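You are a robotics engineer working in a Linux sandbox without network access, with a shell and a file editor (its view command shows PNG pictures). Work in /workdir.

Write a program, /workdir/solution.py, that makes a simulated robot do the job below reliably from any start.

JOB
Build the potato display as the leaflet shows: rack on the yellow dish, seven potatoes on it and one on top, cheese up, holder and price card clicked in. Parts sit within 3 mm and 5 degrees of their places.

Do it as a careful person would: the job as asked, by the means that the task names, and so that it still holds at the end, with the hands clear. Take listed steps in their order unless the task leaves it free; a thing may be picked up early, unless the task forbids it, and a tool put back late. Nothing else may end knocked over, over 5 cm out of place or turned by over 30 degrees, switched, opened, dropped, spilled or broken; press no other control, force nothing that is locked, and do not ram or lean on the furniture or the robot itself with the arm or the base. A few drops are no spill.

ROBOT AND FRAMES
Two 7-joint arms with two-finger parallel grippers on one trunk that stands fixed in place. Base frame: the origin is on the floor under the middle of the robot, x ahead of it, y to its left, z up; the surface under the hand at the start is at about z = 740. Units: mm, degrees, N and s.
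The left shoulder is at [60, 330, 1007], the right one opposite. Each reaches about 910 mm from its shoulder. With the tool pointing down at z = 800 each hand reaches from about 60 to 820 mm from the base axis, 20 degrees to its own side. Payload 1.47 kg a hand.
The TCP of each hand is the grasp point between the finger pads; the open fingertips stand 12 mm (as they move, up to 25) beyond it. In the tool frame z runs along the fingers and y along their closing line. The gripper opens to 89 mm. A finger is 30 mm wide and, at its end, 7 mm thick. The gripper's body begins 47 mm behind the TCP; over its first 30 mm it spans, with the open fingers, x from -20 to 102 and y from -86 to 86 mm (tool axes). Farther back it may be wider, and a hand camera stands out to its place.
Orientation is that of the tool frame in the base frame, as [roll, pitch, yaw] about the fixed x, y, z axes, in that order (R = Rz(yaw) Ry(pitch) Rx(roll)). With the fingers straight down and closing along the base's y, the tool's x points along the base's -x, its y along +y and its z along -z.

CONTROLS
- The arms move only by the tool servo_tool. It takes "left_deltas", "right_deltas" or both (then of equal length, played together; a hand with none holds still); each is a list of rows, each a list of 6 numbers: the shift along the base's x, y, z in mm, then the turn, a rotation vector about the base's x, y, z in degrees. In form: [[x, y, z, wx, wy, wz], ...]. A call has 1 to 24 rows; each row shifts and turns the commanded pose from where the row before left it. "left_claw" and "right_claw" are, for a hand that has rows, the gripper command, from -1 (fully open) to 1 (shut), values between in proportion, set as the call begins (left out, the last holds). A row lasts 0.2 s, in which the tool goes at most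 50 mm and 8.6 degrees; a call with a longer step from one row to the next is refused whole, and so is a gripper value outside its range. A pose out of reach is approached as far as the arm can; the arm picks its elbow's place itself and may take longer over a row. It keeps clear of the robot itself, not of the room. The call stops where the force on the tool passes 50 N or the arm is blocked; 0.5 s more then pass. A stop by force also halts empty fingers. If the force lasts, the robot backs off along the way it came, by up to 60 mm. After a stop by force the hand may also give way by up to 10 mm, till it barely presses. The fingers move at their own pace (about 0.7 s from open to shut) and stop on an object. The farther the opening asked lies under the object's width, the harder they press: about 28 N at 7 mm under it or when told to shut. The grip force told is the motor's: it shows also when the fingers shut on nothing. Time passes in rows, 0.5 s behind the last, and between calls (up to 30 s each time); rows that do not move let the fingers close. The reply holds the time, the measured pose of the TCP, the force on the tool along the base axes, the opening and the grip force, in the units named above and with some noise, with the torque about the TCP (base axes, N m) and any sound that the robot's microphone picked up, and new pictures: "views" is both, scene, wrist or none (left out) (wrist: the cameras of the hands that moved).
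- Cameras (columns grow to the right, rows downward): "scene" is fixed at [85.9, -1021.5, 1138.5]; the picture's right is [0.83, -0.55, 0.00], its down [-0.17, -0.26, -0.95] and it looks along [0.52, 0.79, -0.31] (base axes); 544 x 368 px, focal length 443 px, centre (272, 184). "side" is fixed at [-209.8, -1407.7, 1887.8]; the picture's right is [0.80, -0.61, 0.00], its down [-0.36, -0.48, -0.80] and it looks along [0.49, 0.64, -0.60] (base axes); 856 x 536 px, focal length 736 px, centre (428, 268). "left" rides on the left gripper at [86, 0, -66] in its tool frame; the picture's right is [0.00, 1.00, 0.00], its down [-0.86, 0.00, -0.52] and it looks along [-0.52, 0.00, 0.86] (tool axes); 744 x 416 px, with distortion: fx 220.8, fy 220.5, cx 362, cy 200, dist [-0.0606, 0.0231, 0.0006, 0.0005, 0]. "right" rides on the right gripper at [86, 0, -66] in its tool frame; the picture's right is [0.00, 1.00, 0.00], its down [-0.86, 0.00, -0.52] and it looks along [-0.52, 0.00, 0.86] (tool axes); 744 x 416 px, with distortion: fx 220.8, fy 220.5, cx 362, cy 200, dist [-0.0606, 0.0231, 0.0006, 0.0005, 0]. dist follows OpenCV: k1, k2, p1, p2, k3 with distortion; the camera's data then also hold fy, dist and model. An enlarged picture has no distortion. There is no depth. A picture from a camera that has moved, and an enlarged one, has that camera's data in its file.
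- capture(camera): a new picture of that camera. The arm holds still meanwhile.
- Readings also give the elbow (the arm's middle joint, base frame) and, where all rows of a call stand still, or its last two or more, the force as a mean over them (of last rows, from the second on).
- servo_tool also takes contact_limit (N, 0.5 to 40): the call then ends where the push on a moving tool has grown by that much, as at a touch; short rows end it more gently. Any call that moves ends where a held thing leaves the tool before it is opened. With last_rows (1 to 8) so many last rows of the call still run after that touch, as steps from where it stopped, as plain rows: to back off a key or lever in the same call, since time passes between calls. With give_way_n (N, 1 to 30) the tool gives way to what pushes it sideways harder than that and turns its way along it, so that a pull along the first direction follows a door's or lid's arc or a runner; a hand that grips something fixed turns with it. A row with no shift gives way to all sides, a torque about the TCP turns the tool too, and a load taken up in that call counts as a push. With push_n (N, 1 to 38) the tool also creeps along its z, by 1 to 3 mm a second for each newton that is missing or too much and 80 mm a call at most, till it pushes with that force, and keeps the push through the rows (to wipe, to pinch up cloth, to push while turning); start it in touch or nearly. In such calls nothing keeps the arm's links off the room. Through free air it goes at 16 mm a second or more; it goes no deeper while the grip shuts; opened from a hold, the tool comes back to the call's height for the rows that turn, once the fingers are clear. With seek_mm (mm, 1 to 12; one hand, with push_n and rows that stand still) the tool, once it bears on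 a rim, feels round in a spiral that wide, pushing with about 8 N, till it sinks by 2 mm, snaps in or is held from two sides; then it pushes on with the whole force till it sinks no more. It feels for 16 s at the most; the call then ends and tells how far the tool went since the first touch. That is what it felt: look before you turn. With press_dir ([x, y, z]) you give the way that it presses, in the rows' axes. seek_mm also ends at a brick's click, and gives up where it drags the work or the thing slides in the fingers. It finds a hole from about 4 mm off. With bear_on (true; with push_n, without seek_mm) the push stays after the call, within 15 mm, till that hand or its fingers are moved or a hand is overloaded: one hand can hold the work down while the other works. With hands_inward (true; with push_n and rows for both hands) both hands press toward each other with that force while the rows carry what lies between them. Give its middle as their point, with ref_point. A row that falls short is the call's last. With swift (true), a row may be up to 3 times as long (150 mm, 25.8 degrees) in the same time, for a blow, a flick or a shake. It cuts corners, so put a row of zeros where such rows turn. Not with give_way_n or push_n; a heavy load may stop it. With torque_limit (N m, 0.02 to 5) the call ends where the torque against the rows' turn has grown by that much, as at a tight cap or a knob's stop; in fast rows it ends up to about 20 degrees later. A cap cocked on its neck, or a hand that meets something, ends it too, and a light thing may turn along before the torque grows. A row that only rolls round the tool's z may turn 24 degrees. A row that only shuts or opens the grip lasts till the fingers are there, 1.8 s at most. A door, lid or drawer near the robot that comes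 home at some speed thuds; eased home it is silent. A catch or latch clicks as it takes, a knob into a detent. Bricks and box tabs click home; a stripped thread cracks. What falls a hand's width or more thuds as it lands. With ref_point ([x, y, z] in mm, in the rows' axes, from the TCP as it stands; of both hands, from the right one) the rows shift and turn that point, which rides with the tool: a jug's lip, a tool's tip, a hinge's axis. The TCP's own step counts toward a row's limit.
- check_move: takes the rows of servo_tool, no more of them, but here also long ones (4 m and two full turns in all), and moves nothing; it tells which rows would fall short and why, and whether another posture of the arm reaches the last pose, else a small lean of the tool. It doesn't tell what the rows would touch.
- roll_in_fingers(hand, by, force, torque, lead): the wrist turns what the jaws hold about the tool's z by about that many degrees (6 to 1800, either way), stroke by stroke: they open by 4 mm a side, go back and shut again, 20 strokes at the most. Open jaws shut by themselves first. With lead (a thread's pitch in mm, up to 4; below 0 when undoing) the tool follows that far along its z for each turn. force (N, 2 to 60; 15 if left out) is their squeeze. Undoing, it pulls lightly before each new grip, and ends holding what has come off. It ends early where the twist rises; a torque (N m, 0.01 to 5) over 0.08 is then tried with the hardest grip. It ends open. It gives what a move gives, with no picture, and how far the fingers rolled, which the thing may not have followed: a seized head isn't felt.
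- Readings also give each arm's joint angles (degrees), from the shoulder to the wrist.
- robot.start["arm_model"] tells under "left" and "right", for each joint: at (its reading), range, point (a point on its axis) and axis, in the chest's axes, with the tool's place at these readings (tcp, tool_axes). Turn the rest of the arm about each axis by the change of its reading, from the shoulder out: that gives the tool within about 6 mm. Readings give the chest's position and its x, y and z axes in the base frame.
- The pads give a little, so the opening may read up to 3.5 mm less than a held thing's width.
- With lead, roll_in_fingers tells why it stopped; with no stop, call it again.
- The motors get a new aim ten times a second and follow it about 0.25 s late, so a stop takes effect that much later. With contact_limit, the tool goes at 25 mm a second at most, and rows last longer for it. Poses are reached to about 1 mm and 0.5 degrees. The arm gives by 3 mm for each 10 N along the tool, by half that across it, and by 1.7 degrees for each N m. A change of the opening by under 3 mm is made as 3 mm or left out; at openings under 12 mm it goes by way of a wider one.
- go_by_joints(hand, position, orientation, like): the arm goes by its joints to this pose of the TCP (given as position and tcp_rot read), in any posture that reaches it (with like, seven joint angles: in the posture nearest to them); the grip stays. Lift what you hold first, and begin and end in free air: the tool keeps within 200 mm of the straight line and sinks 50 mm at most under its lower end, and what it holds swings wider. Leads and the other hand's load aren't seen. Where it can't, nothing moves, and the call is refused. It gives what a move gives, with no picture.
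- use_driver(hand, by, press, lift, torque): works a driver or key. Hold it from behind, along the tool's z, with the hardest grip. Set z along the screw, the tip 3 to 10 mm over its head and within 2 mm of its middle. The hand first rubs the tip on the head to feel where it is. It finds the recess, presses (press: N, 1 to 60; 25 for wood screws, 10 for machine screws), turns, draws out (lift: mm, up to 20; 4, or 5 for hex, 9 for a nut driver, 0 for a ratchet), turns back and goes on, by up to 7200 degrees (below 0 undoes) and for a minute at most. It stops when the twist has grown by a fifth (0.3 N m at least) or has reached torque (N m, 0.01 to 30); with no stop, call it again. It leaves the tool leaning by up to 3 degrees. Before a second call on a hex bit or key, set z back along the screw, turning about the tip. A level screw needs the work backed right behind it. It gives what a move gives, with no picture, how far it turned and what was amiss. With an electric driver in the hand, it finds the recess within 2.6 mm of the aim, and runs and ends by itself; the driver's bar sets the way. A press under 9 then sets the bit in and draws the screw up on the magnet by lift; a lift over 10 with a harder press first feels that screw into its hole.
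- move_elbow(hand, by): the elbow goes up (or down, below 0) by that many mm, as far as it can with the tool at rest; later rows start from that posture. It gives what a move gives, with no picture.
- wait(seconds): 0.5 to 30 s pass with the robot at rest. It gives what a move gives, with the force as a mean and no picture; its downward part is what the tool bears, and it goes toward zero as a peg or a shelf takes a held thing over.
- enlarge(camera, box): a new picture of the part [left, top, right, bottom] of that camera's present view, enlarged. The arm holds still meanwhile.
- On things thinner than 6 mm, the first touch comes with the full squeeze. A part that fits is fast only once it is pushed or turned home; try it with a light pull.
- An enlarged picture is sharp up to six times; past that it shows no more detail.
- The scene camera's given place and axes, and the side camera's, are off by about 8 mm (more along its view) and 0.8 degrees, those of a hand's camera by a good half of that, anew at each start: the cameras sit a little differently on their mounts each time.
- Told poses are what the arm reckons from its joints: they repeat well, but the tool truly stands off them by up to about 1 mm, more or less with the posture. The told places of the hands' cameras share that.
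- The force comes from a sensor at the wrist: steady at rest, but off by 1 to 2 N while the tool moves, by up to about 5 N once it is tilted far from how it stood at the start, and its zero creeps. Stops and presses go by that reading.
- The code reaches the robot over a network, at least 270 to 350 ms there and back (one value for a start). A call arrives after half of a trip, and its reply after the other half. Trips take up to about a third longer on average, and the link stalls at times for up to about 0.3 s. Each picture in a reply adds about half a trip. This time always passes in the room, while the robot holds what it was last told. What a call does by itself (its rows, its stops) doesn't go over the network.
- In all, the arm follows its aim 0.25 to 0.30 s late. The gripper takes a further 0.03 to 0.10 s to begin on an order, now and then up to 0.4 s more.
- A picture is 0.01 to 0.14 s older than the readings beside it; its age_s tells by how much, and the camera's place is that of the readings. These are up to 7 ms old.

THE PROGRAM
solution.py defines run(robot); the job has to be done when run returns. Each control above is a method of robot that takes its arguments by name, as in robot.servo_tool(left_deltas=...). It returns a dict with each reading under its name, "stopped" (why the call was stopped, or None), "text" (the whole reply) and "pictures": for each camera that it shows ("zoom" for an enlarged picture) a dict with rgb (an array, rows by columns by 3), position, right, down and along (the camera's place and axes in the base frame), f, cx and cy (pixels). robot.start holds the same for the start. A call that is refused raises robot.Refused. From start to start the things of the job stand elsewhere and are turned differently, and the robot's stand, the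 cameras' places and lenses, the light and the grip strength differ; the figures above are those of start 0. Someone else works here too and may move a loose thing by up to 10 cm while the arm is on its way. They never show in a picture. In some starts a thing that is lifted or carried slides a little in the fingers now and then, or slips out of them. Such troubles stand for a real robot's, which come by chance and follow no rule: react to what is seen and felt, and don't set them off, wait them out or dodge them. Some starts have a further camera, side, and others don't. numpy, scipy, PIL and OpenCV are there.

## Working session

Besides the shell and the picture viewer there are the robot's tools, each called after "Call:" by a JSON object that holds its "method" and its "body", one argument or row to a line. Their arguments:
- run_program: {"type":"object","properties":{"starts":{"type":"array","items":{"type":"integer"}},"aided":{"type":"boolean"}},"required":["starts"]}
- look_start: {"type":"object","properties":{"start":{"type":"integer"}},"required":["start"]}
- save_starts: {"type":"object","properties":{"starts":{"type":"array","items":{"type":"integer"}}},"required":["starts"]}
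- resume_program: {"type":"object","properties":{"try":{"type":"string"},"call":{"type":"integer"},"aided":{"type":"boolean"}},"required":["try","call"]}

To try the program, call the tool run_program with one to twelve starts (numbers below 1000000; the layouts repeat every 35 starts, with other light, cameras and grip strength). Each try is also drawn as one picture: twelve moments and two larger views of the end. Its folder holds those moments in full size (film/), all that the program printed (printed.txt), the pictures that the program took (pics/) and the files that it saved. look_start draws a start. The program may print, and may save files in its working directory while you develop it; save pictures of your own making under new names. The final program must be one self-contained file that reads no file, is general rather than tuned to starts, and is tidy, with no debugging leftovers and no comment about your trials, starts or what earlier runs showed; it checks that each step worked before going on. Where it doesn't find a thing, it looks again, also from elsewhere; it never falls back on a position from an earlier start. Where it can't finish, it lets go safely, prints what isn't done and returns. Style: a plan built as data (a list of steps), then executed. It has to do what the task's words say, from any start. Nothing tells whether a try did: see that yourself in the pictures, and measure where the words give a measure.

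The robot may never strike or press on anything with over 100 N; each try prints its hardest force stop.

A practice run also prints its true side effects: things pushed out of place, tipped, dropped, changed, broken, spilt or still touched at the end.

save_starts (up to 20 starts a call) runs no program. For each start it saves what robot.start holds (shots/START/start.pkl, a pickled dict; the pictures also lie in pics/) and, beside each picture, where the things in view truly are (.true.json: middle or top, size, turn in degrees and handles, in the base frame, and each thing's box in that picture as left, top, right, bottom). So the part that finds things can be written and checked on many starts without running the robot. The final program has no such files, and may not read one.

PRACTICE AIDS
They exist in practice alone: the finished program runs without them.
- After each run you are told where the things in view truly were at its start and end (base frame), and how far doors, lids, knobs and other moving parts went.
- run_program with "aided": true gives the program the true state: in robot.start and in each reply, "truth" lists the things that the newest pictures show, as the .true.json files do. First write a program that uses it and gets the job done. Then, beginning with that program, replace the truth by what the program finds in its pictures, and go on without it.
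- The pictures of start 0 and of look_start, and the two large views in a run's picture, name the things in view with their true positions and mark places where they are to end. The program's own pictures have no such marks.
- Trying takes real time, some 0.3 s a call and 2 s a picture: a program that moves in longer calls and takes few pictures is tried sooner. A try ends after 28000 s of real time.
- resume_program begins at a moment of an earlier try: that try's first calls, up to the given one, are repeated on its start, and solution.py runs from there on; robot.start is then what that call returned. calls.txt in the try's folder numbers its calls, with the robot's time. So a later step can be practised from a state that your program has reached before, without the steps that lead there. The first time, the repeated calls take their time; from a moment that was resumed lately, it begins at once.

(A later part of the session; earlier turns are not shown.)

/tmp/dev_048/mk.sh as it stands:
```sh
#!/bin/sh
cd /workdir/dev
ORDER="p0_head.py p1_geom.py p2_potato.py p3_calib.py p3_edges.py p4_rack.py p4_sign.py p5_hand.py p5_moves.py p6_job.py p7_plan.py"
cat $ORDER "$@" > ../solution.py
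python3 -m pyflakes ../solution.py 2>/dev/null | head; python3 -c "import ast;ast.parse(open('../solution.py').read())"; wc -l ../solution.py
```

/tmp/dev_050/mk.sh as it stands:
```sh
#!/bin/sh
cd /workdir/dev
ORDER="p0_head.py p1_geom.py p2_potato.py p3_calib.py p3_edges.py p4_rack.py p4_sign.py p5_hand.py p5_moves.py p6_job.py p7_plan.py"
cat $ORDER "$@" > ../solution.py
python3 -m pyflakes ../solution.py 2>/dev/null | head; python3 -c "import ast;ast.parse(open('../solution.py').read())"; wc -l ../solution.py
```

View /tmp/v.png

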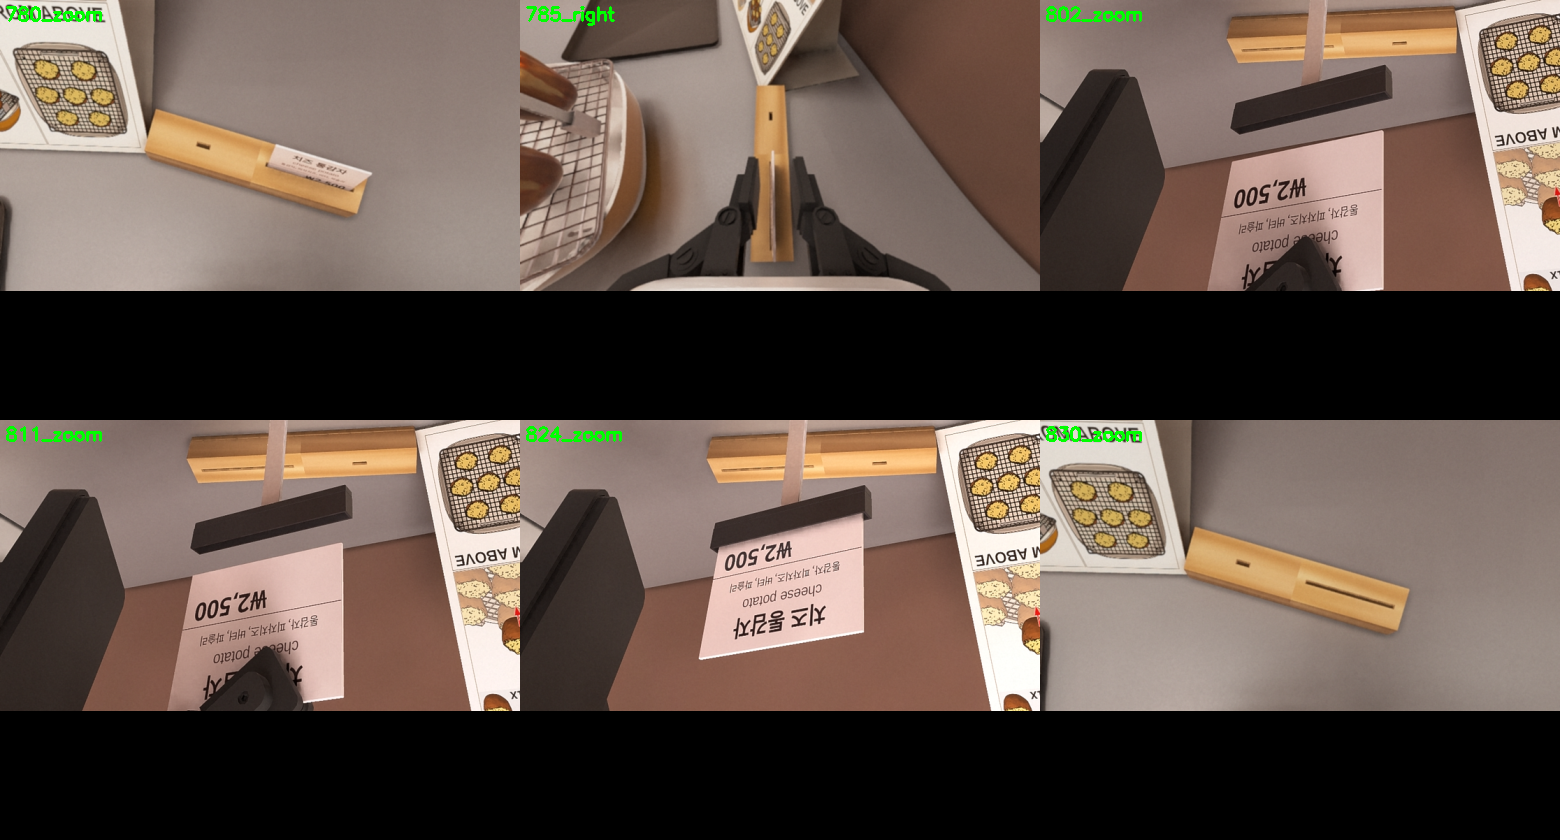

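```bash
cd /workdir/dev; cat dbg.py; cat res.sh; ls /workdir/runs/050_start24/film; sed -n 1,40p rep.py
```

```text
# ======== debugging hooks
import json as _json, functools as _ft, traceback as _tb, time as _time
from PIL import Image as _Image
np.set_printoptions(suppress=True, linewidth=200, precision=1)
TAG = ['x']
DEBUG = {}
_fo = fit_outline
def fit_outline(*a):
    r = _fo(*a); DEBUG['share'] = r[1]; return r
_count = [0]
TRUTH = {}
_log = open('log.txt', 'w'); _trace = open('trace.txt', 'w')
def log(*a):
    print(*a, file=_log, flush=True)


class Spy:
    def __init__(self, robot):
        self.__dict__['r'] = robot
        self.__dict__['hands'] = {}
        self.__dict__['n'] = [0]

    def __getattr__(self, k):
        v = getattr(self.r, k)
        if not callable(v) or k == 'Refused':
            return v

        def call(**kw):
            out = v(**kw)
            self.n[0] += 1
            TRUTH['clock'], TRUTH['n'] = out.get('clock', TRUTH.get('clock')), self.n[0]
            if out.get('truth'):
                TRUTH['last'] = out['truth']
            for name, p in (out.get('pictures') or {}).items():
                cam = kw.get('camera', name)
                _count[0] += 1
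                f = '%03d_%s_%s%s' % (_count[0], TAG[-1], cam[0], 'z' if name == 'zoom' else 'w')
                TRUTH['pic'] = f
                _Image.fromarray(p['rgb']).save(f + '.png', compress_level=1)
                d = {a: (b.tolist() if hasattr(b, 'tolist') else b) for a, b in p.items() if a != 'rgb'}
                d['truth'] = out.get('truth')
                for n, h in self.hands.items():
                    d['h_' + n] = dict(tcp=h.read('position'), rot=h.read('tcp_rot'), width=h.read('width'), mount=h.mount.tolist(), load=None if h.load is None else h.load.tolist())
                d['cam'] = cam
                d['job'] = {a: getattr(JOB[0], a).tolist() for a in ('dish', 'rack', 'block', 'holder') if getattr(JOB[0], a, None) is not None}
                _json.dump(d, open(f + '.json', 'w'))
            if k == 'go_by_joints':
                log('    joints #%d %.0fs' % (self.n[0], out['clock']), kw['hand'], np.round(out[kw['hand'] + '_joint angles']).astype(int).tolist(), out[kw['hand'] + '_position'], out['stopped'])
            if k == 'servo_tool':
                n = 'left' if 'left_deltas' in kw else 'right'
                print(self.n[0], '%.0f' % out['clock'], TAG[-1], n[0], len(kw[n + '_deltas']), out[n + '_position'], out[n + '_tcp_rot'], 'F', out[n + '_contact_force'], 'w', out[n + '_width'], np.round(out[n + '_joint angles']).astype(int).tolist(), out['stopped'] and out['stopped'][:60], file=_trace, flush=True)
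                notes = [l for l in out['text'].split('\n') if 'joints allow' not in l and not ('force on the tool changed' in l and TAG[-1] in ('setpotato', 'setrack', 'moveaside', 'drag', 'takelyingholder')) and not l.startswith(('left_', 'right_', 'chest', 'clock'))]
                n = 'left' if 'left_deltas' in kw else 'right'
                q = np.round(out[n + '_joint angles']).astype(int).tolist()
                if abs(q[4]) > 140 or abs(q[6]) > 172:
                    if TRUTH.get('q') != q: notes.append('WRIST')
                    TRUTH['q'] = q
                notes = [n for n in notes if not n.startswith('stops so far')]
                if notes:
                    log('    ! #%d %s %.0fs %s' % (self.n[0], TAG[-1], out['clock'], n[0]), out[n + '_position'], out[n + '_contact_force'], out[n + '_width'], q, ' | '.join(notes)[:170])
            return out
        return call


def true(name, near=None):
    T = [t for t in TRUTH.get('last', []) if t['name'] == name]
    if near is not None:
        T.sort(key=lambda t: norm(np.array(t['centre']) - near[:3] + (0, 0, 20)))
    return T[0] if T else None


def brief(t):
    return '' if t is None else 'T(%d %d %d yaw %d tilt %d)' % (*t['centre'], t['yaw'], t['tilt'])


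def show(P):
    return 'None' if P is None else '(%.1f %.1f %.1f yaw %.1f tilt %.1f)' % (*P[:3, 3], yaw_of(P), tilt_of(P))


def six(M):
    return np.round(np.r_[M[:3, 3], Rotation.from_matrix(M[:3, :3]).as_rotvec(degrees=True)], 1).tolist()


def _tagged(name, f):
    @_ft.wraps(f)
    def g(*a, **k):
        TAG.append(name)
        try:
            return f(*a, **k)
        finally:
            TAG.pop()
    return g


for _n in ('find_dish', 'find_loose_rack', 'find_block', 'fetch_potato', 'fallen_potato', 'move_aside', 'take_potato', 'take_holder', 'line_up_holder', 'line_up_card', 'recover', 'click_in', 'find_fallen', 'drag', 'pinch_card', 'take_card', 'take_lying_holder', 'pick_up_holder'):
    setattr(Job, _n, _tagged(_n.replace('_', ''), getattr(Job, _n)))


def _told(name, thing):
    f = globals()[name]
    def g(*a, **k):
        DEBUG['share'] = -1
        r = f(*a, **k)
        P = r[0] if isinstance(r, tuple) else r
        extra = (0 if r[1] is None else len(r[1])) if isinstance(r, tuple) else '%.2f' % DEBUG['share']
        if name == 'see_outline' and TAG[-1] in ('finddish', 'findblock', 'findfallen'): return r
        log('   ', TRUTH.get('pic'), name, show(P), extra, brief(true(thing, None if P is None else P[:3, 3])) if thing else '')
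        return r
    globals()[name] = g


for _n, _t in (('see_potato', 'cheese potato'), ('see_dish', 'square yellow dish'), ('see_rack', 'potato rack'), ('see_block', 'slotted block'), ('see_outline', None), ('see_lying_card', 'cheese potato price card'), ('see_lying_holder', 'card holder'), ('see_table_edge', None)):
    _told(_n, _t)

_fd = see_face_down
def see_face_down(*a):
    r = _fd(*a); log('    FACEDOWN', TRUTH.get('pic'), show(r[0]) if r else None, '%.2f' % DEBUG['share'], brief(true('cheese potato', a[1][:3, 3]))); return r
_tp = Job.take_potato
def _take(self, potato, grip):
    log('    GRIP', show(potato), grip.hand.name, grip[1:])
    return _tp(self, potato, grip)
Job.take_potato = _take

_sm = solve_mount
def solve_mount(*a):
    r = _sm(*a); log('    mount', six(r[0]), show(r[1]), '%.2f' % r[2]); return r

_sh = Hand.seen_holding
def _seen(self, pose, name):
    before = self.load
    _sh(self, pose, name)
    log('    in hand', name, six(inv(before) @ self.load))
Hand.seen_holding = _seen

_ce = Job.close_enough
def _close(self, pose, place, *a):
    r = _ce(self, pose, place, *a)
    if pose is not None: log('    OFF', TAG[-1], six(inv(place) @ pose), r)
    return r
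Job.close_enough = _close

def _tinit(self, complaint):
    Exception.__init__(self, complaint); log('  TROUBLE #%d' % TRUTH.get('n', 0), TAG, complaint)
Trouble.__init__ = _tinit

JOB = [None]
DROPS = []      # (name, condition(hand, pose), extra twist): practice drops, in order
_take2, _follow = Hand.take, Hand.follow
def _take3(self, thing, least, most, name):
    _take2(self, thing, least, most, name); self.what = name
Hand.take = _take3
def _follow2(self, poses, **o):
    if DROPS and self.load is not None and getattr(self, 'what', None) == DROPS[0][0]:
        for k, p in enumerate(poses):
            if DROPS[0][1](self, p @ self.load):
                d = DROPS.pop(0); w = self.load_width
                _follow(self, poses[:k + 1], **o)
                if len(d) > 2: _follow(self, self.path(self.aim @ self.load @ twist(d[2]) @ inv(self.load), 20, 8, (0, 0, 0)))
                log('  DROP', d[0], show(self.aim @ self.load))
                self.send([[0] * 6] * 2, width=min(OPEN, w + 25)); self.send([[0, 0, 10, 0, 0, 0]] * 3); self.send([[0] * 6], width=max(0, w - 14))
                self.aim = self.pose
                return False
    return _follow(self, poses, **o)
Hand.follow = _follow2
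def lifted(h): return lambda hand, p: p[2, 3] - hand.source[2, 3] >= h
def carried(d): return lambda hand, p: apart(p, hand.source) >= d
_init = Job.__init__
def _new(self, robot):
    _init(self, robot); JOB[0] = self; robot.hands.update(left=self.left, right=self.right)
Job.__init__ = _new


def _step(s):
    def act(*a):
        log('ACT', s.name, '#%d %.0fs' % (TRUTH.get('n', 0), TRUTH.get('clock', 0)), 'R', np.round(JOB[0].right.read('joint angles')).astype(int).tolist(), np.round(JOB[0].right.read('elbow')).astype(int).tolist())
        return s.action(*a)
    def check(*a):
        r = s.check(*a)
        if r: log('DONE', s.name, '#%d %.0fs' % (TRUTH.get('n', 0), TRUTH.get('clock', 0)))
        return r
    return s._replace(check=_tagged(s.check.__name__.replace('_', ''), check), action=_tagged(s.action.__name__.replace('_', ''), act))
PLAN = [_step(s) for s in PLAN]

import pickle as _pk, base64 as _b64, copy as _cp
RESUME = None; EXTRA = {}; KEEP = 99; SHIFT = 0
_co = carry_out
def carry_out(job, step, troubles):
    k = ALL.index(step)
    st = {a: b for a, b in job.__dict__.items() if a not in ('left', 'right') and not isinstance(b, View)}
    for n in ('left', 'right'):
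        h = getattr(job, n)
        st[n] = {a: b for a, b in h.__dict__.items() if a not in ('robot', 'reply', 'lens')}
        st[n]['lens'] = {a: b for a, b in h.lens.__dict__.items() if a != 'rgb'}
        st[n]['reply'] = {a: b for a, b in h.reply.items() if a not in ('pictures', 'truth')}
    _pk.dump((k, st), open('state_%02d_call%d.pkl' % (k, TRUTH.get('n', 0)), 'wb'))
    return _co(job, step, troubles)
ALL = list(PLAN)

def _restored(self, robot):
    k, st = _pk.loads(_b64.b64decode(RESUME))
    for n in ('left', 'right'):
        h = Hand.__new__(Hand); h.heard_snap = False; h.__dict__.update(st[n]); h.robot = robot
        h.lens = View.__new__(View); h.lens.__dict__.update(st[n]['lens']); h.lens.rgb = np.zeros((416, 744, 3))
        st[n] = h
    self.__dict__.update(st); self.__dict__.update(EXTRA); JOB[0] = self; robot.hands.update(left=self.left, right=self.right)

_run = run
def run(robot):
    t = _time.time()
    if RESUME:
        Job.__init__ = _restored
        del PLAN[:_pk.loads(_b64.b64decode(RESUME))[0] + SHIFT]
        del PLAN[KEEP:]
    try:
        _run(Spy(robot))
    except Exception:
        log(_tb.format_exc()); print('CRASH', _tb.format_exc()[-300:])
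    log('real %.0f s' % (_time.time() - t))
def once(n, f): return lambda hand, p: len(JOB[0].filled) >= n and f(hand, p)
def tumbles(robot_seed, count, first=0):
    g = np.random.default_rng(robot_seed)
    return [('potato', once(n, lifted(g.uniform(45, 110))), [0, 0, 0, *g.uniform(-22, 22, 2), 0]) for n in sorted(g.integers(first, 8, count))]

_dc = Job.drag_card
def _drag(self, card, stop, spin):
    log('    DRAG to', np.round(stop[:2]), 'spin %.0f' % spin); return _dc(self, card, stop, spin)
Job.drag_card = _drag
#!/bin/sh
# res.sh RUN STEP : debug build that resumes from a saved state
cd /workdir/dev; f=$(ls ../runs/$1/state_$2_*.pkl); echo $f
./mk.sh dbg.py; echo "RESUME = '$(base64 -w0 $f)'" >> ../solution.py
00_0s.png
01_48s.png
02_87s.png
03_148s.png
04_230s.png
05_321s.png
06_495s.png
07_643s.png
08_793s.png
09_978s.png
10_1143s.png
11_1338s.png
import sys,glob,re,os
# short report of runs: rep.py 015
for d in sorted(glob.glob('/workdir/runs/%s_*'%sys.argv[1]),key=lambda d:int(d.split('start')[-1])):
    if not os.path.exists(d+'/log.txt'): print(d,'no log'); continue
    L=open(d+'/log.txt').read().split('\n')
    offs=[eval(re.search(r'\[.*\]',l).group()) for l in L if 'OFF' in l and 'True' in l]
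    print('==',os.path.basename(d),'acts',sum(l.startswith('ACT') for l in L),'worst off %.1f mm %.1f deg'%(max([(o[0]**2+o[1]**2)**.5 for o in offs]+[0]),max([max(map(abs,o[3:])) for o in offs]+[0])),L[-2][:40])
    n=0
    for l in L:
        m=re.search(r'in hand \w+ (\[.*\])',l)
        big=m and (max(map(abs,eval(m.group(1))[:3]))>3.5 or max(map(abs,eval(m.group(1))[3:]))>3)
        odd='GRIP' in l and not re.search(r'\((0|180), (0|20), 65\)',l)
        if 'TROUBLE' in l or ('OFF' in l and 'False' in l) or big or odd or ('!' in l and 'snap' not in l) or 'Error' in l:
            n+=1
            if n<=int(sys.argv[2]) if len(sys.argv)>2 else n<=10: print('  ',re.sub(r"'x', ",'',l.strip())[:190])
```

```bash
cd /workdir/dev; cat > /tmp/v.py <<'EOF'
import cv2, numpy as np, glob
R='/workdir/runs/050_start24/'
fs=sorted(glob.glob(R+'film/*'))
print(fs)
names=[R+'pics/'+n+'.png' for n in ['846_zoom','928_zoom']]+fs[-3:]
ims=[]
for n in names[:6]:
    im=cv2.imread(n); h,w=im.shape[:2]; s=min(640/w,420/h); im=cv2.resize(im,None,fx=s,fy=s,interpolation=cv2.INTER_AREA)
    c=np.zeros((420,640,3),np.uint8); c[:im.shape[0],:im.shape[1]]=im; cv2.putText(c,n[-14:],(5,20),0,0.6,(0,255,0),2); ims.append(c)
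while len(ims)<6: ims.append(ims[0]*0)
cv2.imwrite('/tmp/v.png',np.vstack([np.hstack(ims[:3]),np.hstack(ims[3:])]))
EOF
python3 /tmp/v.py
```

```text
['/workdir/runs/050_start24/film/00_0s.png', '/workdir/runs/050_start24/film/01_48s.png', '/workdir/runs/050_start24/film/02_87s.png', '/workdir/runs/050_start24/film/03_148s.png', '/workdir/runs/050_start24/film/04_230s.png', '/workdir/runs/050_start24/film/05_321s.png', '/workdir/runs/050_start24/film/06_495s.png', '/workdir/runs/050_start24/film/07_643s.png', '/workdir/runs/050_start24/film/08_793s.png', '/workdir/runs/050_start24/film/09_978s.png', '/workdir/runs/050_start24/film/10_1143s.png', '/workdir/runs/050_start24/film/11_1338s.png']
```

View /tmp/v.png

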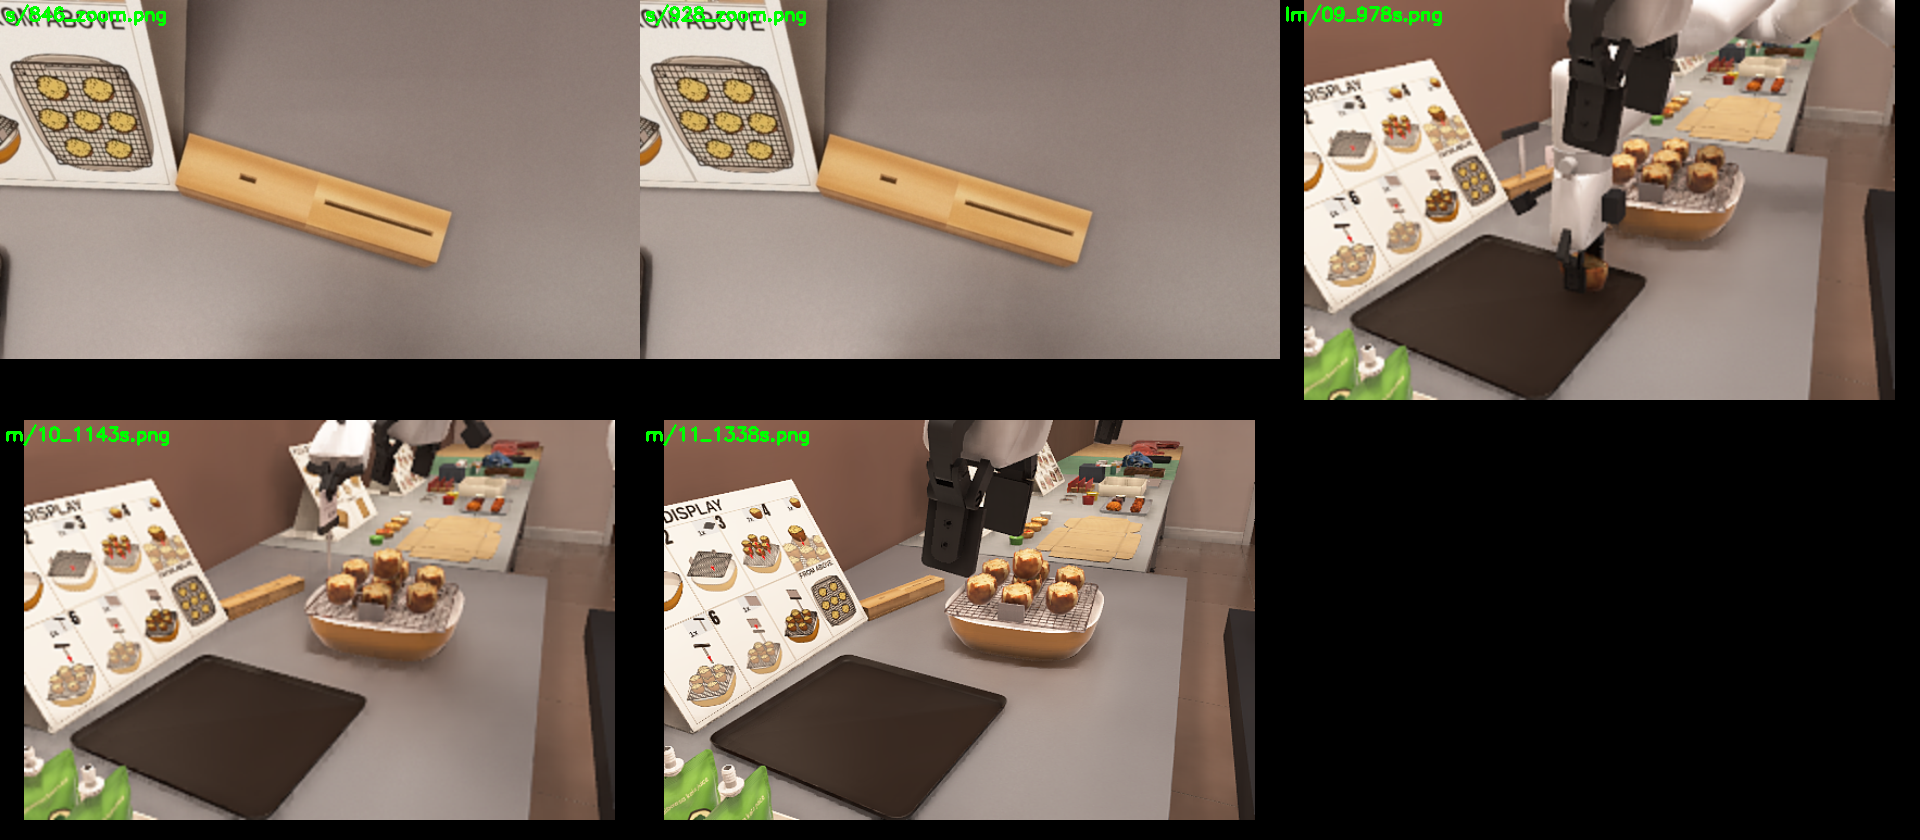

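```bash
cd /workdir/dev; ./mk.sh dbg.py
```

```text
2311 ../solution.py
```

Call:
{"method": "run_program", "body": {
  "starts": [24],
  "aided": true
}}

```text
start 24: the program ran to its end; ended at 1337 s after 886 calls; force stops 0; side effects: none; picture: runs/051_start24/film.png
truly, at the start (base frame, mm): square yellow dish middle [522.0, -179.0, 776.0], turned 93.0 degrees; potato rack middle [651.0, -485.0, 765.0], turned -15.0 degrees; cheese potato middle [533.0, 113.0, 764.0], turned 177.0 degrees; cheese potato middle [543.0, 199.0, 764.0], turned 170.0 degrees; cheese potato middle [549.0, 281.0, 764.0], turned -5.0 degrees; cheese potato middle [631.0, 103.0, 764.0], turned 174.0 degrees; cheese potato middle [638.0, 186.0, 764.0], turned -10.0 degrees; cheese potato middle [649.0, 274.0, 764.0], turned 179.0 degrees; cheese potato middle [726.0, 90.0, 764.0], turned -2.0 degrees; cheese potato middle [738.0, 178.0, 764.0], turned 172.0 degrees; card holder middle [931.0, -235.0, 811.0], turned -121.0 degrees; cheese potato price card middle [873.0, -335.0, 781.0], turned -121.0 degrees; dark baking tray middle [639.0, 187.0, 746.0], turned -96.0 degrees; uncapped kale pouch middle [607.0, 450.0, 806.0], turned -87.0 degrees; uncapped kale pouch middle [677.0, 450.0, 806.0], turned -92.0 degrees
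truly, at the end (base frame, mm): square yellow dish middle [522.0, -179.0, 776.0], turned 93.0 degrees; potato rack middle [522.0, -178.0, 820.0], turned -86.0 degrees; cheese potato middle [594.0, -220.0, 835.0], turned -86.0 degrees; cheese potato middle [587.0, -125.0, 835.0], turned -86.0 degrees; cheese potato middle [516.0, -100.0, 835.0], turned -86.0 degrees; cheese potato middle [526.0, -253.0, 835.0], turned -86.0 degrees; cheese potato middle [521.0, -178.0, 835.0], turned -86.0 degrees; cheese potato middle [448.0, -134.0, 835.0], turned -86.0 degrees; cheese potato middle [454.0, -231.0, 835.0], turned -86.0 degrees; cheese potato middle [521.0, -178.0, 874.0], turned -86.0 degrees; card holder middle [631.0, -175.0, 881.0], turned -85.0 degrees; cheese potato price card middle [632.0, -181.0, 970.0], turned -85.0 degrees; uncapped kale pouch middle [607.0, 450.0, 806.0], turned -87.0 degrees; uncapped carrot pouch middle [607.0, 570.0, 806.0], turned -93.0 degrees; uncapped kale pouch middle [677.0, 450.0, 806.0], turned -92.0 degrees; uncapped carrot pouch middle [677.0, 570.0, 806.0], turned -88.0 degrees
truly, parts that move: pizza box inner wall turns from 90 (shut) to 0 (open) degrees: 0 at the start, 0 to 0 on the way, 0 at the end; pizza box wall top turns from 90 (shut) to 0 (open) degrees: -0 at the start, -0 to -0 on the way, -0 at the end; pizza box left front ear turns from 90 (shut) to 0 (open) degrees: -0 at the start, -0 to -0 on the way, -0 at the end; pizza box front wall turns from 90 (shut) to 0 (open) degrees: -0 at the start, -0 to -0 on the way, -0 at the end
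block back in its place: the fingers met something on their way down
block back in its place: the fingers met something on their way down
block back in its place: the fingers met something on their way down
block back in its place: the fingers met something on their way down
block back in its place: the fingers met something on their way down
block back in its place: the fingers met something on their way down
Not done: block back in its place
```

```bash
cd /workdir/runs/051_start24; ls *.pkl | tr '\n' ' '; grep -n "see_block\|block\|OFF\|TROUBLE\|!" log.txt | tail -52 | cut -c1-230; grep "returnblock\|blockback" trace.txt | head -22 | cut -c1-220; grep -n "drawblock\|takeholder" trace.txt | head -20 | cut -c1-200
```

```text
state_00_call0.pkl state_01_call5.pkl state_02_call32.pkl state_03_call61.pkl state_04_call71.pkl state_05_call109.pkl state_06_call132.pkl state_07_call174.pkl state_08_call240.pkl state_09_call308.pkl state_10_call372.pkl state_11_call436.pkl state_12_call502.pkl state_13_call562.pkl state_14_call567.pkl state_15_call572.pkl state_16_call577.pkl state_17_call582.pkl state_18_call587.pkl state_19_call592.pkl state_20_call656.pkl state_21_call659.pkl state_22_call700.pkl state_23_call763.pkl state_24_call877.pkl state_25_call877.pkl 303:    ! #838 returnblock 1265s r [752.6, -232.0, 1000.6] [-0.1, 0.0, 0.4] 88.9 [-11, 49, 45, 51, -38, 82, 38] hardest press of base, trunk or arm so far: 58 N
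304:    ! #839 returnblock 1267s r [752.3, -230.8, 1000.6] [-0.2, 0.3, 0.2] 88.9 [-11, 49, 45, 51, -38, 82, 38] hardest press of base, trunk or arm so far: 58 N
305:    ! #840 returnblock 1269s r [755.9, -231.7, 810.3] [-0.1, 0.2, 0.3] 88.9 [-16, 58, 42, 71, -46, 57, 47] the right wrist leant on something, up to 16 N | hardest press of base, trunk or arm so far: 58 N
306:    ! #841 returnblock 1271s r [767.2, -234.7, 814.0] [-0.3, -0.1, 0.5] 88.9 [-16, 57, 40, 71, -46, 55, 47] the right wrist leant on something, up to 58 N | hardest press of base, trunk or arm so far: 58 N | stopped in row 6 (
307:  TROUBLE #841 ['x', 'returnblock'] the fingers met something on their way down
308:    ! #842 recover 1272s l [399.6, 400.7, 1079.2] [-0.6, -0.3, 0.1] 88.9 [35, -43, -33, 130, -24, 78, 10] the right wrist leant on something, up to 6 N | hardest press of base, trunk or arm so far: 58 N
309:    ! #843 recover 1273s l [399.6, 400.7, 1079.2] [-0.6, -0.5, -0.2] 88.9 [35, -43, -33, 130, -24, 78, 10] the right wrist leant on something, up to 6 N | hardest press of base, trunk or arm so far: 58 N
310:    ! #844 recover 1274s l [399.6, 400.7, 1079.2] [-0.5, -0.5, -0.2] 88.9 [35, -43, -33, 130, -24, 78, 10] the right wrist leant on something, up to 6 N | hardest press of base, trunk or arm so far: 58 N
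311:    ! #845 recover 1276s l [399.6, 400.7, 1079.2] [-0.4, -0.1, -0.3] 88.9 [35, -43, -33, 130, -24, 78, 10] the right wrist leant on something, up to 6 N | hardest press of base, trunk or arm so far: 58 N
312:    ! #846 recover 1277s r [767.0, -234.8, 813.9] [-0.5, 0.1, 0.5] 88.9 [-16, 57, 40, 71, -46, 55, 47] the right wrist leant on something, up to 6 N | hardest press of base, trunk or arm so far: 58 N
313:    ! #847 recover 1278s r [759.4, -233.7, 841.0] [-0.3, 0.7, 0.4] 88.9 [-17, 54, 41, 73, -44, 56, 47] the right wrist leant on something, up to 6 N | hardest press of base, trunk or arm so far: 58 N
314:    ! #848 recover 1282s r [750.2, -236.3, 1041.5] [-0.1, 0.2, 0.3] 88.9 [-12, 46, 44, 51, -36, 82, 38] hardest press of base, trunk or arm so far: 58 N
315:    ! #849 recover 1284s r [749.8, -235.1, 1041.8] [-0.2, 0.4, 0.5] 88.9 [-12, 45, 44, 51, -36, 82, 38] hardest press of base, trunk or arm so far: 58 N
316:    ! #850 findblock 1286s r [646.6, -212.7, 1042.0] [-0.6, 0.5, 0.8] 88.9 [-50, 8, 66, 111, -23, 38, 28] hardest press of base, trunk or arm so far: 58 N
317:    ! #851 findblock 1287s r [647.2, -211.6, 1024.2] [-0.6, 0.3, 0.6] 88.9 [-48, 10, 64, 113, -26, 36, 30] hardest press of base, trunk or arm so far: 58 N
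318:    ! #852 findblock 1288s r [647.2, -212.0, 1024.3] [-0.7, 0.2, 0.9] 88.9 [-48, 10, 64, 113, -26, 36, 30] hardest press of base, trunk or arm so far: 58 N
319:    139_findblock_rz see_block (805.8 -242.6 768.0 yaw -105.2 tilt 0.0) 0.87 T(806 -242 754 yaw -105 tilt 0)
320:ACT block back in its place #853 1288s R [-48, 10, 64, 113, -26, 36, 30] [144, -353, 1292]
321:    ! #854 returnblock 1290s r [647.4, -213.1, 1041.5] [-0.5, 0.2, 0.4] 88.9 [-52, 9, 68, 111, -25, 39, 29] hardest press of base, trunk or arm so far: 58 N
322:    ! #855 returnblock 1292s r [753.2, -228.4, 992.9] [-0.4, 0.0, 0.2] 88.9 [-11, 50, 45, 51, -39, 81, 38] hardest press of base, trunk or arm so far: 58 N
323:    ! #856 returnblock 1295s r [756.1, -229.9, 810.3] [-0.2, 0.3, 0.4] 88.9 [-15, 57, 40, 70, -45, 58, 46] the right wrist leant on something, up to 12 N | hardest press of base, trunk or arm so far: 58 N
324:    ! #857 returnblock 1298s r [770.6, -231.8, 824.0] [-0.4, 0.3, 0.4] 88.9 [-15, 58, 41, 68, -46, 58, 46] the right wrist leant on something, up to 56 N | hardest press of base, trunk or arm so far: 58 N | stopped in row 6 (r
325:  TROUBLE #857 ['x', 'returnblock'] the fingers met something on their way down
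326:    ! #858 recover 1299s l [399.8, 400.6, 1079.2] [-0.4, -0.4, -0.1] 88.9 [35, -43, -33, 130, -24, 78, 10] hardest press of base, trunk or arm so far: 58 N
327:    ! #859 recover 1300s l [399.8, 400.6, 1079.2] [-0.4, -0.3, -0.2] 88.9 [35, -43, -33, 130, -24, 78, 10] hardest press of base, trunk or arm so far: 58 N
328:    ! #860 recover 1301s l [399.8, 400.6, 1079.2] [-0.3, -0.3, -0.3] 88.9 [35, -43, -33, 130, -24, 78, 10] hardest press of base, trunk or arm so far: 58 N
329:    ! #861 recover 1302s l [399.8, 400.6, 1079.2] [-0.3, -0.3, -0.1] 88.9 [35, -43, -33, 130, -24, 78, 10] hardest press of base, trunk or arm so far: 58 N
330:    ! #862 recover 1304s r [770.6, -231.9, 823.1] [-0.4, 0.4, 0.6] 88.9 [-15, 58, 41, 68, -46, 58, 46] hardest press of base, trunk or arm so far: 58 N
331:    ! #863 recover 1305s r [764.0, -229.7, 852.4] [-0.2, 0.1, 0.3] 88.9 [-16, 54, 42, 69, -44, 60, 46] hardest press of base, trunk or arm so far: 58 N
332:    ! #864 recover 1309s r [744.6, -232.5, 1044.9] [-0.1, 0.2, 0.0] 88.9 [-12, 45, 46, 52, -37, 83, 38] hardest press of base, trunk or arm so far: 58 N
333:    ! #865 recover 1310s r [744.5, -232.5, 1045.0] [-0.3, 0.2, 0.4] 88.9 [-12, 45, 46, 52, -37, 83, 38] hardest press of base, trunk or arm so far: 58 N
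334:    ! #866 findblock 1312s r [648.7, -210.8, 1045.0] [-0.7, 0.4, 0.8] 88.9 [-50, 9, 66, 110, -24, 39, 29] hardest press of base, trunk or arm so far: 58 N
335:    ! #867 findblock 1313s r [647.8, -210.5, 1026.6] [-0.8, 0.4, 0.8] 88.9 [-49, 10, 65, 112, -27, 37, 31] hardest press of base, trunk or arm so far: 58 N
336:    ! #868 findblock 1314s r [647.9, -210.4, 1026.7] [-0.6, 0.3, 0.5] 88.9 [-49, 10, 65, 112, -27, 37, 31] hardest press of base, trunk or arm so far: 58 N
337:    140_findblock_rz see_block (805.4 -242.9 768.0 yaw -105.1 tilt 0.0) 0.90 T(806 -242 754 yaw -105 tilt 0)
338:    ! #870 recover 1316s l [399.8, 400.6, 1079.2] [-0.2, -0.2, 0.0] 88.9 [35, -43, -33, 130, -24, 78, 10] hardest press of base, trunk or arm so far: 58 N
339:    ! #871 recover 1317s l [399.8, 400.6, 1079.2] [-0.5, -0.3, -0.2] 88.9 [35, -43, -33, 130, -24, 78, 10] hardest press of base, trunk or arm so far: 58 N
340:    ! #872 recover 1318s l [399.8, 400.6, 1079.2] [-0.6, -0.4, 0.0] 88.9 [35, -43, -33, 130, -24, 78, 10] hardest press of base, trunk or arm so far: 58 N
341:    ! #873 recover 1320s l [399.8, 400.6, 1079.2] [-0.6, -0.1, 0.0] 88.9 [35, -43, -33, 130, -24, 78, 10] hardest press of base, trunk or arm so far: 58 N
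342:    ! #874 recover 1321s r [647.8, -210.4, 1026.7] [-0.5, 0.5, 0.7] 88.9 [-49, 10, 65, 112, -27, 37, 31] hardest press of base, trunk or arm so far: 58 N
343:    ! #875 recover 1322s r [633.3, -210.9, 1053.0] [-0.6, 0.3, 0.5] 88.9 [-55, 2, 69, 113, -14, 38, 22] hardest press of base, trunk or arm so far: 58 N
344:    ! #876 recover 1323s r [633.4, -210.6, 1053.2] [-0.7, 0.6, 0.7] 88.9 [-55, 2, 69, 113, -14, 38, 22] hardest press of base, trunk or arm so far: 58 N
345:    ! #877 recover 1325s r [633.4, -210.6, 1053.2] [-0.7, 0.5, 0.8] 88.9 [-55, 2, 69, 113, -14, 38, 22] hardest press of base, trunk or arm so far: 58 N
348:    ! #878 recover 1326s l [399.8, 400.6, 1079.2] [-0.5, -0.5, -0.2] 88.9 [35, -43, -33, 130, -24, 78, 10] hardest press of base, trunk or arm so far: 58 N
349:    ! #879 recover 1327s l [399.8, 400.6, 1079.2] [-0.6, -0.5, -0.1] 88.9 [35, -43, -33, 130, -24, 78, 10] hardest press of base, trunk or arm so far: 58 N
350:    ! #880 recover 1328s l [399.8, 400.6, 1079.2] [-0.5, -0.3, 0.0] 88.9 [35, -43, -33, 130, -24, 78, 10] hardest press of base, trunk or arm so far: 58 N
351:    ! #881 recover 1329s l [399.8, 400.6, 1079.2] [-0.5, -0.3, 0.0] 88.9 [35, -43, -33, 130, -24, 78, 10] hardest press of base, trunk or arm so far: 58 N
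352:    ! #882 recover 1330s r [633.4, -210.6, 1053.2] [-0.5, 0.4, 0.9] 88.9 [-55, 2, 69, 113, -14, 38, 22] hardest press of base, trunk or arm so far: 58 N
353:    ! #883 recover 1331s r [633.4, -210.6, 1053.2] [-0.7, 0.3, 1.0] 88.9 [-55, 2, 69, 113, -14, 38, 22] hardest press of base, trunk or arm so far: 58 N
354:    ! #884 recover 1332s r [633.4, -210.6, 1053.2] [-0.6, 0.6, 0.8] 88.9 [-55, 2, 69, 113, -14, 38, 22] hardest press of base, trunk or arm so far: 58 N
355:    ! #885 recover 1334s r [633.4, -210.5, 1053.2] [-0.5, 0.4, 0.7] 88.9 [-55, 2, 69, 113, -14, 38, 22] hardest press of base, trunk or arm so far: 58 N
356:    ! #886 clearhands 1336s r [439.2, -420.7, 1079.6] [0.0, 0.3, 0.4] 88.9 [-50, -29, 27, 125, 18, 73, -29] hardest press of base, trunk or arm so far: 58 N
771 1159 returnblock r 1 [646.6, -209.5, 1044.2] [-179.7, -30.0, 0.1] F [-0.3, 0.4, 0.3] w 88.9 [-49, 7, 64, 111, -22, 38, 27] None
772 1161 returnblock r 5 [752.1, -228.0, 1004.3] [-179.5, -9.8, -15.0] F [-0.3, -0.4, 1.2] w 88.9 [-10, 49, 44, 50, -37, 82, 37] None
773 1163 returnblock r 8 [753.0, -228.3, 806.8] [-179.6, -10.0, -15.1] F [-0.2, 0.1, 0.3] w 88.9 [-16, 58, 41, 71, -46, 57, 46] None
774 1165 returnblock r 9 [767.8, -232.6, 811.6] [-178.3, -12.6, -16.4] F [-0.4, 0.2, 0.2] w 88.9 [-16, 58, 40, 70, -46, 54, 47] stopped in row 7 (right hand): the arm was blocked (hand on 
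787 1183 returnblock r 1 [646.1, -212.2, 1042.8] [179.6, -29.6, 0.3] F [-0.7, -0.1, 0.8] w 88.9 [-49, 8, 64, 111, -22, 39, 28] None
788 1185 returnblock r 5 [751.8, -228.8, 1002.2] [-179.9, -9.6, -14.9] F [-0.5, 0.1, 0.6] w 88.9 [-11, 50, 45, 50, -39, 83, 38] None
789 1188 returnblock r 8 [753.7, -230.0, 807.4] [-179.9, -10.0, -15.0] F [-0.3, 0.4, 0.3] w 88.9 [-16, 57, 40, 71, -45, 57, 46] None
790 1191 returnblock r 9 [772.0, -239.9, 819.5] [-178.9, -12.2, -16.3] F [-0.3, 0.2, 0.2] w 88.9 [-15, 58, 39, 68, -44, 56, 45] stopped in row 6 (right hand): the arm was blocked (hand on 
803 1209 returnblock r 1 [647.6, -212.3, 1044.5] [180.0, -29.9, 0.1] F [-0.4, 0.0, 0.6] w 88.9 [-47, 7, 62, 111, -21, 38, 27] None
804 1211 returnblock r 5 [753.3, -230.0, 1004.8] [179.9, -10.0, -15.1] F [-0.3, 0.1, 0.6] w 88.9 [-9, 49, 43, 49, -37, 82, 37] None
805 1214 returnblock r 8 [755.0, -229.8, 810.0] [-180.0, -10.3, -15.2] F [-0.2, 0.2, 0.4] w 88.9 [-15, 57, 40, 71, -45, 57, 46] None
806 1216 returnblock r 9 [768.2, -233.6, 814.2] [-178.8, -12.8, -16.3] F [-0.3, 0.2, 0.3] w 88.9 [-15, 57, 39, 70, -45, 55, 47] stopped in row 7 (right hand): the arm was blocked (hand on 
819 1234 returnblock r 1 [646.7, -212.9, 1042.2] [180.0, -29.6, 0.0] F [-0.6, -0.1, 0.6] w 88.9 [-48, 7, 63, 111, -21, 38, 27] None
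820 1236 returnblock r 5 [752.6, -229.1, 1004.3] [179.7, -9.6, -15.0] F [-0.5, 0.1, 0.3] w 88.9 [-9, 50, 44, 48, -38, 83, 37] None
821 1239 returnblock r 8 [754.4, -228.6, 810.6] [-180.0, -10.0, -15.2] F [-0.1, 0.1, 0.7] w 88.9 [-15, 57, 39, 70, -44, 58, 46] None
822 1241 returnblock r 9 [766.5, -231.3, 814.1] [-179.0, -12.2, -16.1] F [-0.2, 0.1, 0.1] w 88.9 [-15, 58, 40, 70, -46, 56, 47] stopped in row 6 (right hand): the arm was blocked (hand on 
836 1261 returnblock r 1 [646.7, -213.5, 1040.3] [-180.0, -30.1, -0.1] F [-0.4, 0.1, 0.3] w 88.9 [-52, 8, 67, 112, -24, 38, 29] None
837 1262 returnblock r 1 [646.7, -213.3, 1040.4] [-180.0, -30.1, -0.1] F [-0.7, 0.3, 0.6] w 88.9 [-52, 8, 67, 112, -24, 38, 29] None
838 1265 returnblock r 5 [752.6, -232.0, 1000.6] [-179.9, -9.9, -15.1] F [-0.1, 0.0, 0.4] w 88.9 [-11, 49, 45, 51, -38, 82, 38] None
839 1267 returnblock r 1 [752.3, -230.8, 1000.6] [-179.9, -9.9, -15.1] F [-0.2, 0.3, 0.2] w 88.9 [-11, 49, 45, 51, -38, 82, 38] None
840 1269 returnblock r 8 [755.9, -231.7, 810.3] [-179.5, -10.6, -15.5] F [-0.1, 0.2, 0.3] w 88.9 [-16, 58, 42, 71, -46, 57, 47] None
841 1271 returnblock r 9 [767.2, -234.7, 814.0] [-178.6, -12.8, -16.3] F [-0.3, -0.1, 0.5] w 88.9 [-16, 57, 40, 71, -46, 55, 47] stopped in row 6 (right hand): the arm was blocked (hand on 
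90:116 180 takeholder r 8 [895.6, -216.4, 935.8] [-179.9, -59.8, -30.8] F [-0.7, 0.5, 0.8] w 44.1 [12, 62, 6, 48, -71, 44, 87] None
91:117 182 takeholder r 4 [895.1, -215.6, 845.0] [-179.8, -59.8, -30.9] F [-0.8, 0.7, 1.0] w 44.1 [14, 70, 1, 45, -74, 40, 95] None
92:118 184 takeholder r 1 [894.8, -214.6, 844.8] [-179.9, -59.8, -30.8] F [-0.5, 0.8, 0.9] w 44.1 [14, 70, 1, 46, -74, 40, 96] None
93:120 187 takeholder r 7 [916.7, -231.6, 834.2] [-179.5, -59.6, -30.8] F [-0.8, 0.6, 0.9] w 44.1 [13, 86, 0, 20, -63, 42, 81] None
94:121 190 takeholder r 2 [916.6, -231.8, 833.7] [-179.6, -59.5, -30.8] F [-0.6, 0.8, 1.0] w 11.9 [13, 86, 0, 20, -63, 42, 81] None
95:122 195 drawblock r 14 [806.3, -181.6, 833.8] [-179.7, -59.4, -19.3] F [-0.3, 0.0, 1.0] w 11.9 [24, 50, -13, 82, -93, 23, 122] None
96:123 197 drawblock r 2 [806.4, -181.6, 833.7] [-179.8, -59.4, -19.3] F [-0.5, 0.4, 1.0] w 36.0 [24, 50, -13, 82, -93, 23, 122] None
97:124 199 drawblock r 4 [780.2, -172.0, 847.3] [-179.8, -59.4, -19.3] F [-0.6, 0.5, 1.0] w 36.0 [27, 44, -14, 89, -95, 25, 125] None
98:125 200 drawblock r 1 [780.2, -171.7, 847.3] [-179.8, -59.4, -19.3] F [-0.7, 0.3, 1.0] w 36.0 [27, 44, -14, 89, -95, 25, 125] None
99:126 201 drawblock r 1 [780.2, -171.7, 847.3] [-179.8, -59.4, -19.3] F [-0.7, 0.6, 1.2] w 36.0 [27, 44, -14, 89, -95, 25, 125] None
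100:127 202 drawblock r 1 [786.9, -171.1, 846.6] [-179.0, -59.8, -20.5] F [-0.5, 0.5, 1.1] w 36.0 [27, 45, -14, 87, -94, 25, 124] None
101:128 204 drawblock r 4 [786.8, -171.2, 935.4] [-179.8, -60.0, -19.7] F [-1.0, 0.9, 0.7] w 36.0 [25, 36, -11, 90, -84, 27, 109] None
102:129 206 drawblock r 2 [786.8, -171.3, 935.0] [-179.8, -60.0, -19.7] F [-0.9, 0.5, 0.9] w 88.9 [25, 36, -11, 90, -84, 27, 109] None
545:666 1001 takeholder r 5 [785.1, -176.4, 934.7] [179.7, -30.1, -16.0] F [-0.3, 0.4, 0.5] w 44.4 [2, 41, 20, 75, -41, 45, 54] None
546:667 1003 takeholder r 4 [784.9, -176.1, 842.9] [179.7, -30.1, -16.0] F [-0.3, 0.4, 0.6] w 44.4 [4, 47, 15, 79, -45, 36, 61] None
547:668 1005 takeholder r 1 [784.9, -176.3, 843.1] [179.7, -30.1, -16.0] F [-0.3, 0.3, 0.8] w 44.4 [4, 47, 15, 79, -45, 36, 61] None
548:670 1008 takeholder r 7 [815.8, -183.9, 830.4] [179.7, -30.0, -16.1] F [-0.6, 0.5, 0.2] w 44.4 [4, 55, 15, 68, -44, 38, 56] None
549:671 1010 takeholder r 2 [816.1, -184.4, 831.4] [-180.0, -29.9, -16.2] F [0.2, -0.6, 0.7] w 11.9 [4, 55, 15, 68, -43, 38, 56] None
```

```bash
cd /workdir/dev; cat kin.py | head -60; cat t_plan.py; ls ../shots | tr '\n' ' '; grep -l "leant" ../runs/*/log.txt | tr '\n' ' '; grep -h "leant" ../runs/051_start24/log.txt | head -3; ls ../runs | sed 's/_start.*//' | uniq -c | tail -22 | tr '\n' ' '
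```

```text
import numpy as np, pickle
from scipy.spatial.transform import Rotation as Rot
from scipy.optimize import least_squares
def Rz(a): return Rot.from_euler('z',a,degrees=True).as_matrix()
def tool(psi,tilt=0,az=0):
    ax=np.array([-np.sin(np.radians(az)),np.cos(np.radians(az)),0])
    return Rot.from_rotvec(-tilt*ax,degrees=True).as_matrix()@Rz(psi)@np.diag([1.,-1,-1])
class Arm:
    def __init__(s,start,h):
        m=start['arm_model'][h]; s.at=np.array(m['at']); s.rng=np.array(m['range']); s.pt=np.array(m['point'])+start['chest position']; s.ax=np.array(m['axis']); s.ax/=np.linalg.norm(s.ax,axis=1)[:,None]
        s.tcp=np.array(m['tcp'])+start['chest position']; s.R=np.array(m['tool_axes']).T
    def fk(s,q):
        R=np.eye(3); t=np.zeros(3); P=[];A=[]
        for i in range(7):
            P.append(R@s.pt[i]+t); A.append(R@s.ax[i])
            Q=Rot.from_rotvec(s.ax[i]*(q[i]-s.at[i]),degrees=True).as_matrix()
            t=t+R@(s.pt[i]-Q@s.pt[i]); R=R@Q
        return R@s.tcp+t,R@s.R,np.array(P),np.array(A)
from lib import *
class H(Hand):
    def __init__(s,n): s.shoulder=np.array(SHOULDERS[n],float)
R=H('right')
for s in range(20):
    T=truth(s); g=lambda n:[t for t in T if t['name']==n][0]
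    d=g('square yellow dish'); h=g('card holder'); c=g('cheese potato price card'); k=g('potato rack')
    D=level(*d['centre'][:2],811,wrap(d['yaw'],90)-90); B=level(*((np.array(h['centre'])+c['centre'])/2)[:2],768,c['yaw'])
    for pull in range(0,100,5):
        K=D@level(0,-pull,4); S=shifted(card_seat(K),z=22)
        G=R.easiest([card_grip(S,t) for t in (25,35,45,55)],REACH-5)
        if R.stretch(G)<=REACH+3: break
    tilt=180-tilt_of(G)
    ok=lambda b:R.stretch(shifted(card_grip(b@CARD_STAND,tilt),z=50))<=REACH-10 and R.stretch(shifted(stem_grip(b@HOLDER_STAND,30),z=50))<=REACH-10
    t=time.time(); W=plan_draw(B,K,k['centre'][1]-140,ok); t=time.time()-t
    fp=outline(loop([(-115, 22, 0), (115, 22, 0), (115, -22, 0), (70, -130, 0), (-70, -130, 0), (-115, -22, 0)]), 25)[:,:3]
    A=arc(B,W,10); gap=inv(B)@A[0]
    print(s,'pull',pull,'tilt %.0f %.0f'%(tilt,R.stretch(G)),show(B)[:-10],'->',show(W)[:-10],'len',len(A)*10,'slip %.1f'%(gap[0,3]/10),'room %.0f'%min(beyond_rim(K,apply(a,fp)).min() for a in A),'miny %.0f edge %.0f'%(min(apply(a,fp)[:,1].min() for a in A),k['centre'][1]-140),'stem',[round(R.stretch(stem_grip(B@HOLDER_STAND,t))) for t in (30,45,60)],'%.1fs'%t)
0 1 10 11 12 13 14 15 16 17 18 19 2 3 4 5 6 7 8 9 ../runs/039_start53/log.txt ../runs/051_start24/log.txt     ! #773 returnblock 1163s r [753.0, -228.3, 806.8] [-0.2, 0.1, 0.3] 88.9 [-16, 58, 41, 71, -46, 57, 46] the right wrist leant on something, up to 6 N
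    ! #774 returnblock 1165s r [767.8, -232.6, 811.6] [-0.4, 0.2, 0.2] 88.9 [-16, 58, 40, 70, -46, 54, 47] the right wrist leant on something, up to 58 N | hardest press of base, trunk or arm so far: 57 N | stopped in row 7 (right hand): the arm was blocked (hand on something 
    ! #775 recover 1166s l [399.6, 400.7, 1079.2] [-0.2, -0.4, -0.2] 88.9 [35, -43, -33, 130, -24, 78, 11] the right wrist leant on something, up to 6 N | hardest press of base, trunk or arm so far: 57 N
      1 030       1 031       1 032       1 033       1 034       1 035       1 036       1 037       1 038       1 039       1 040       1 041       1 042      10 043      10 044       1 045      10 046       1 047       1 048      10 049      10 050       1 051 
```

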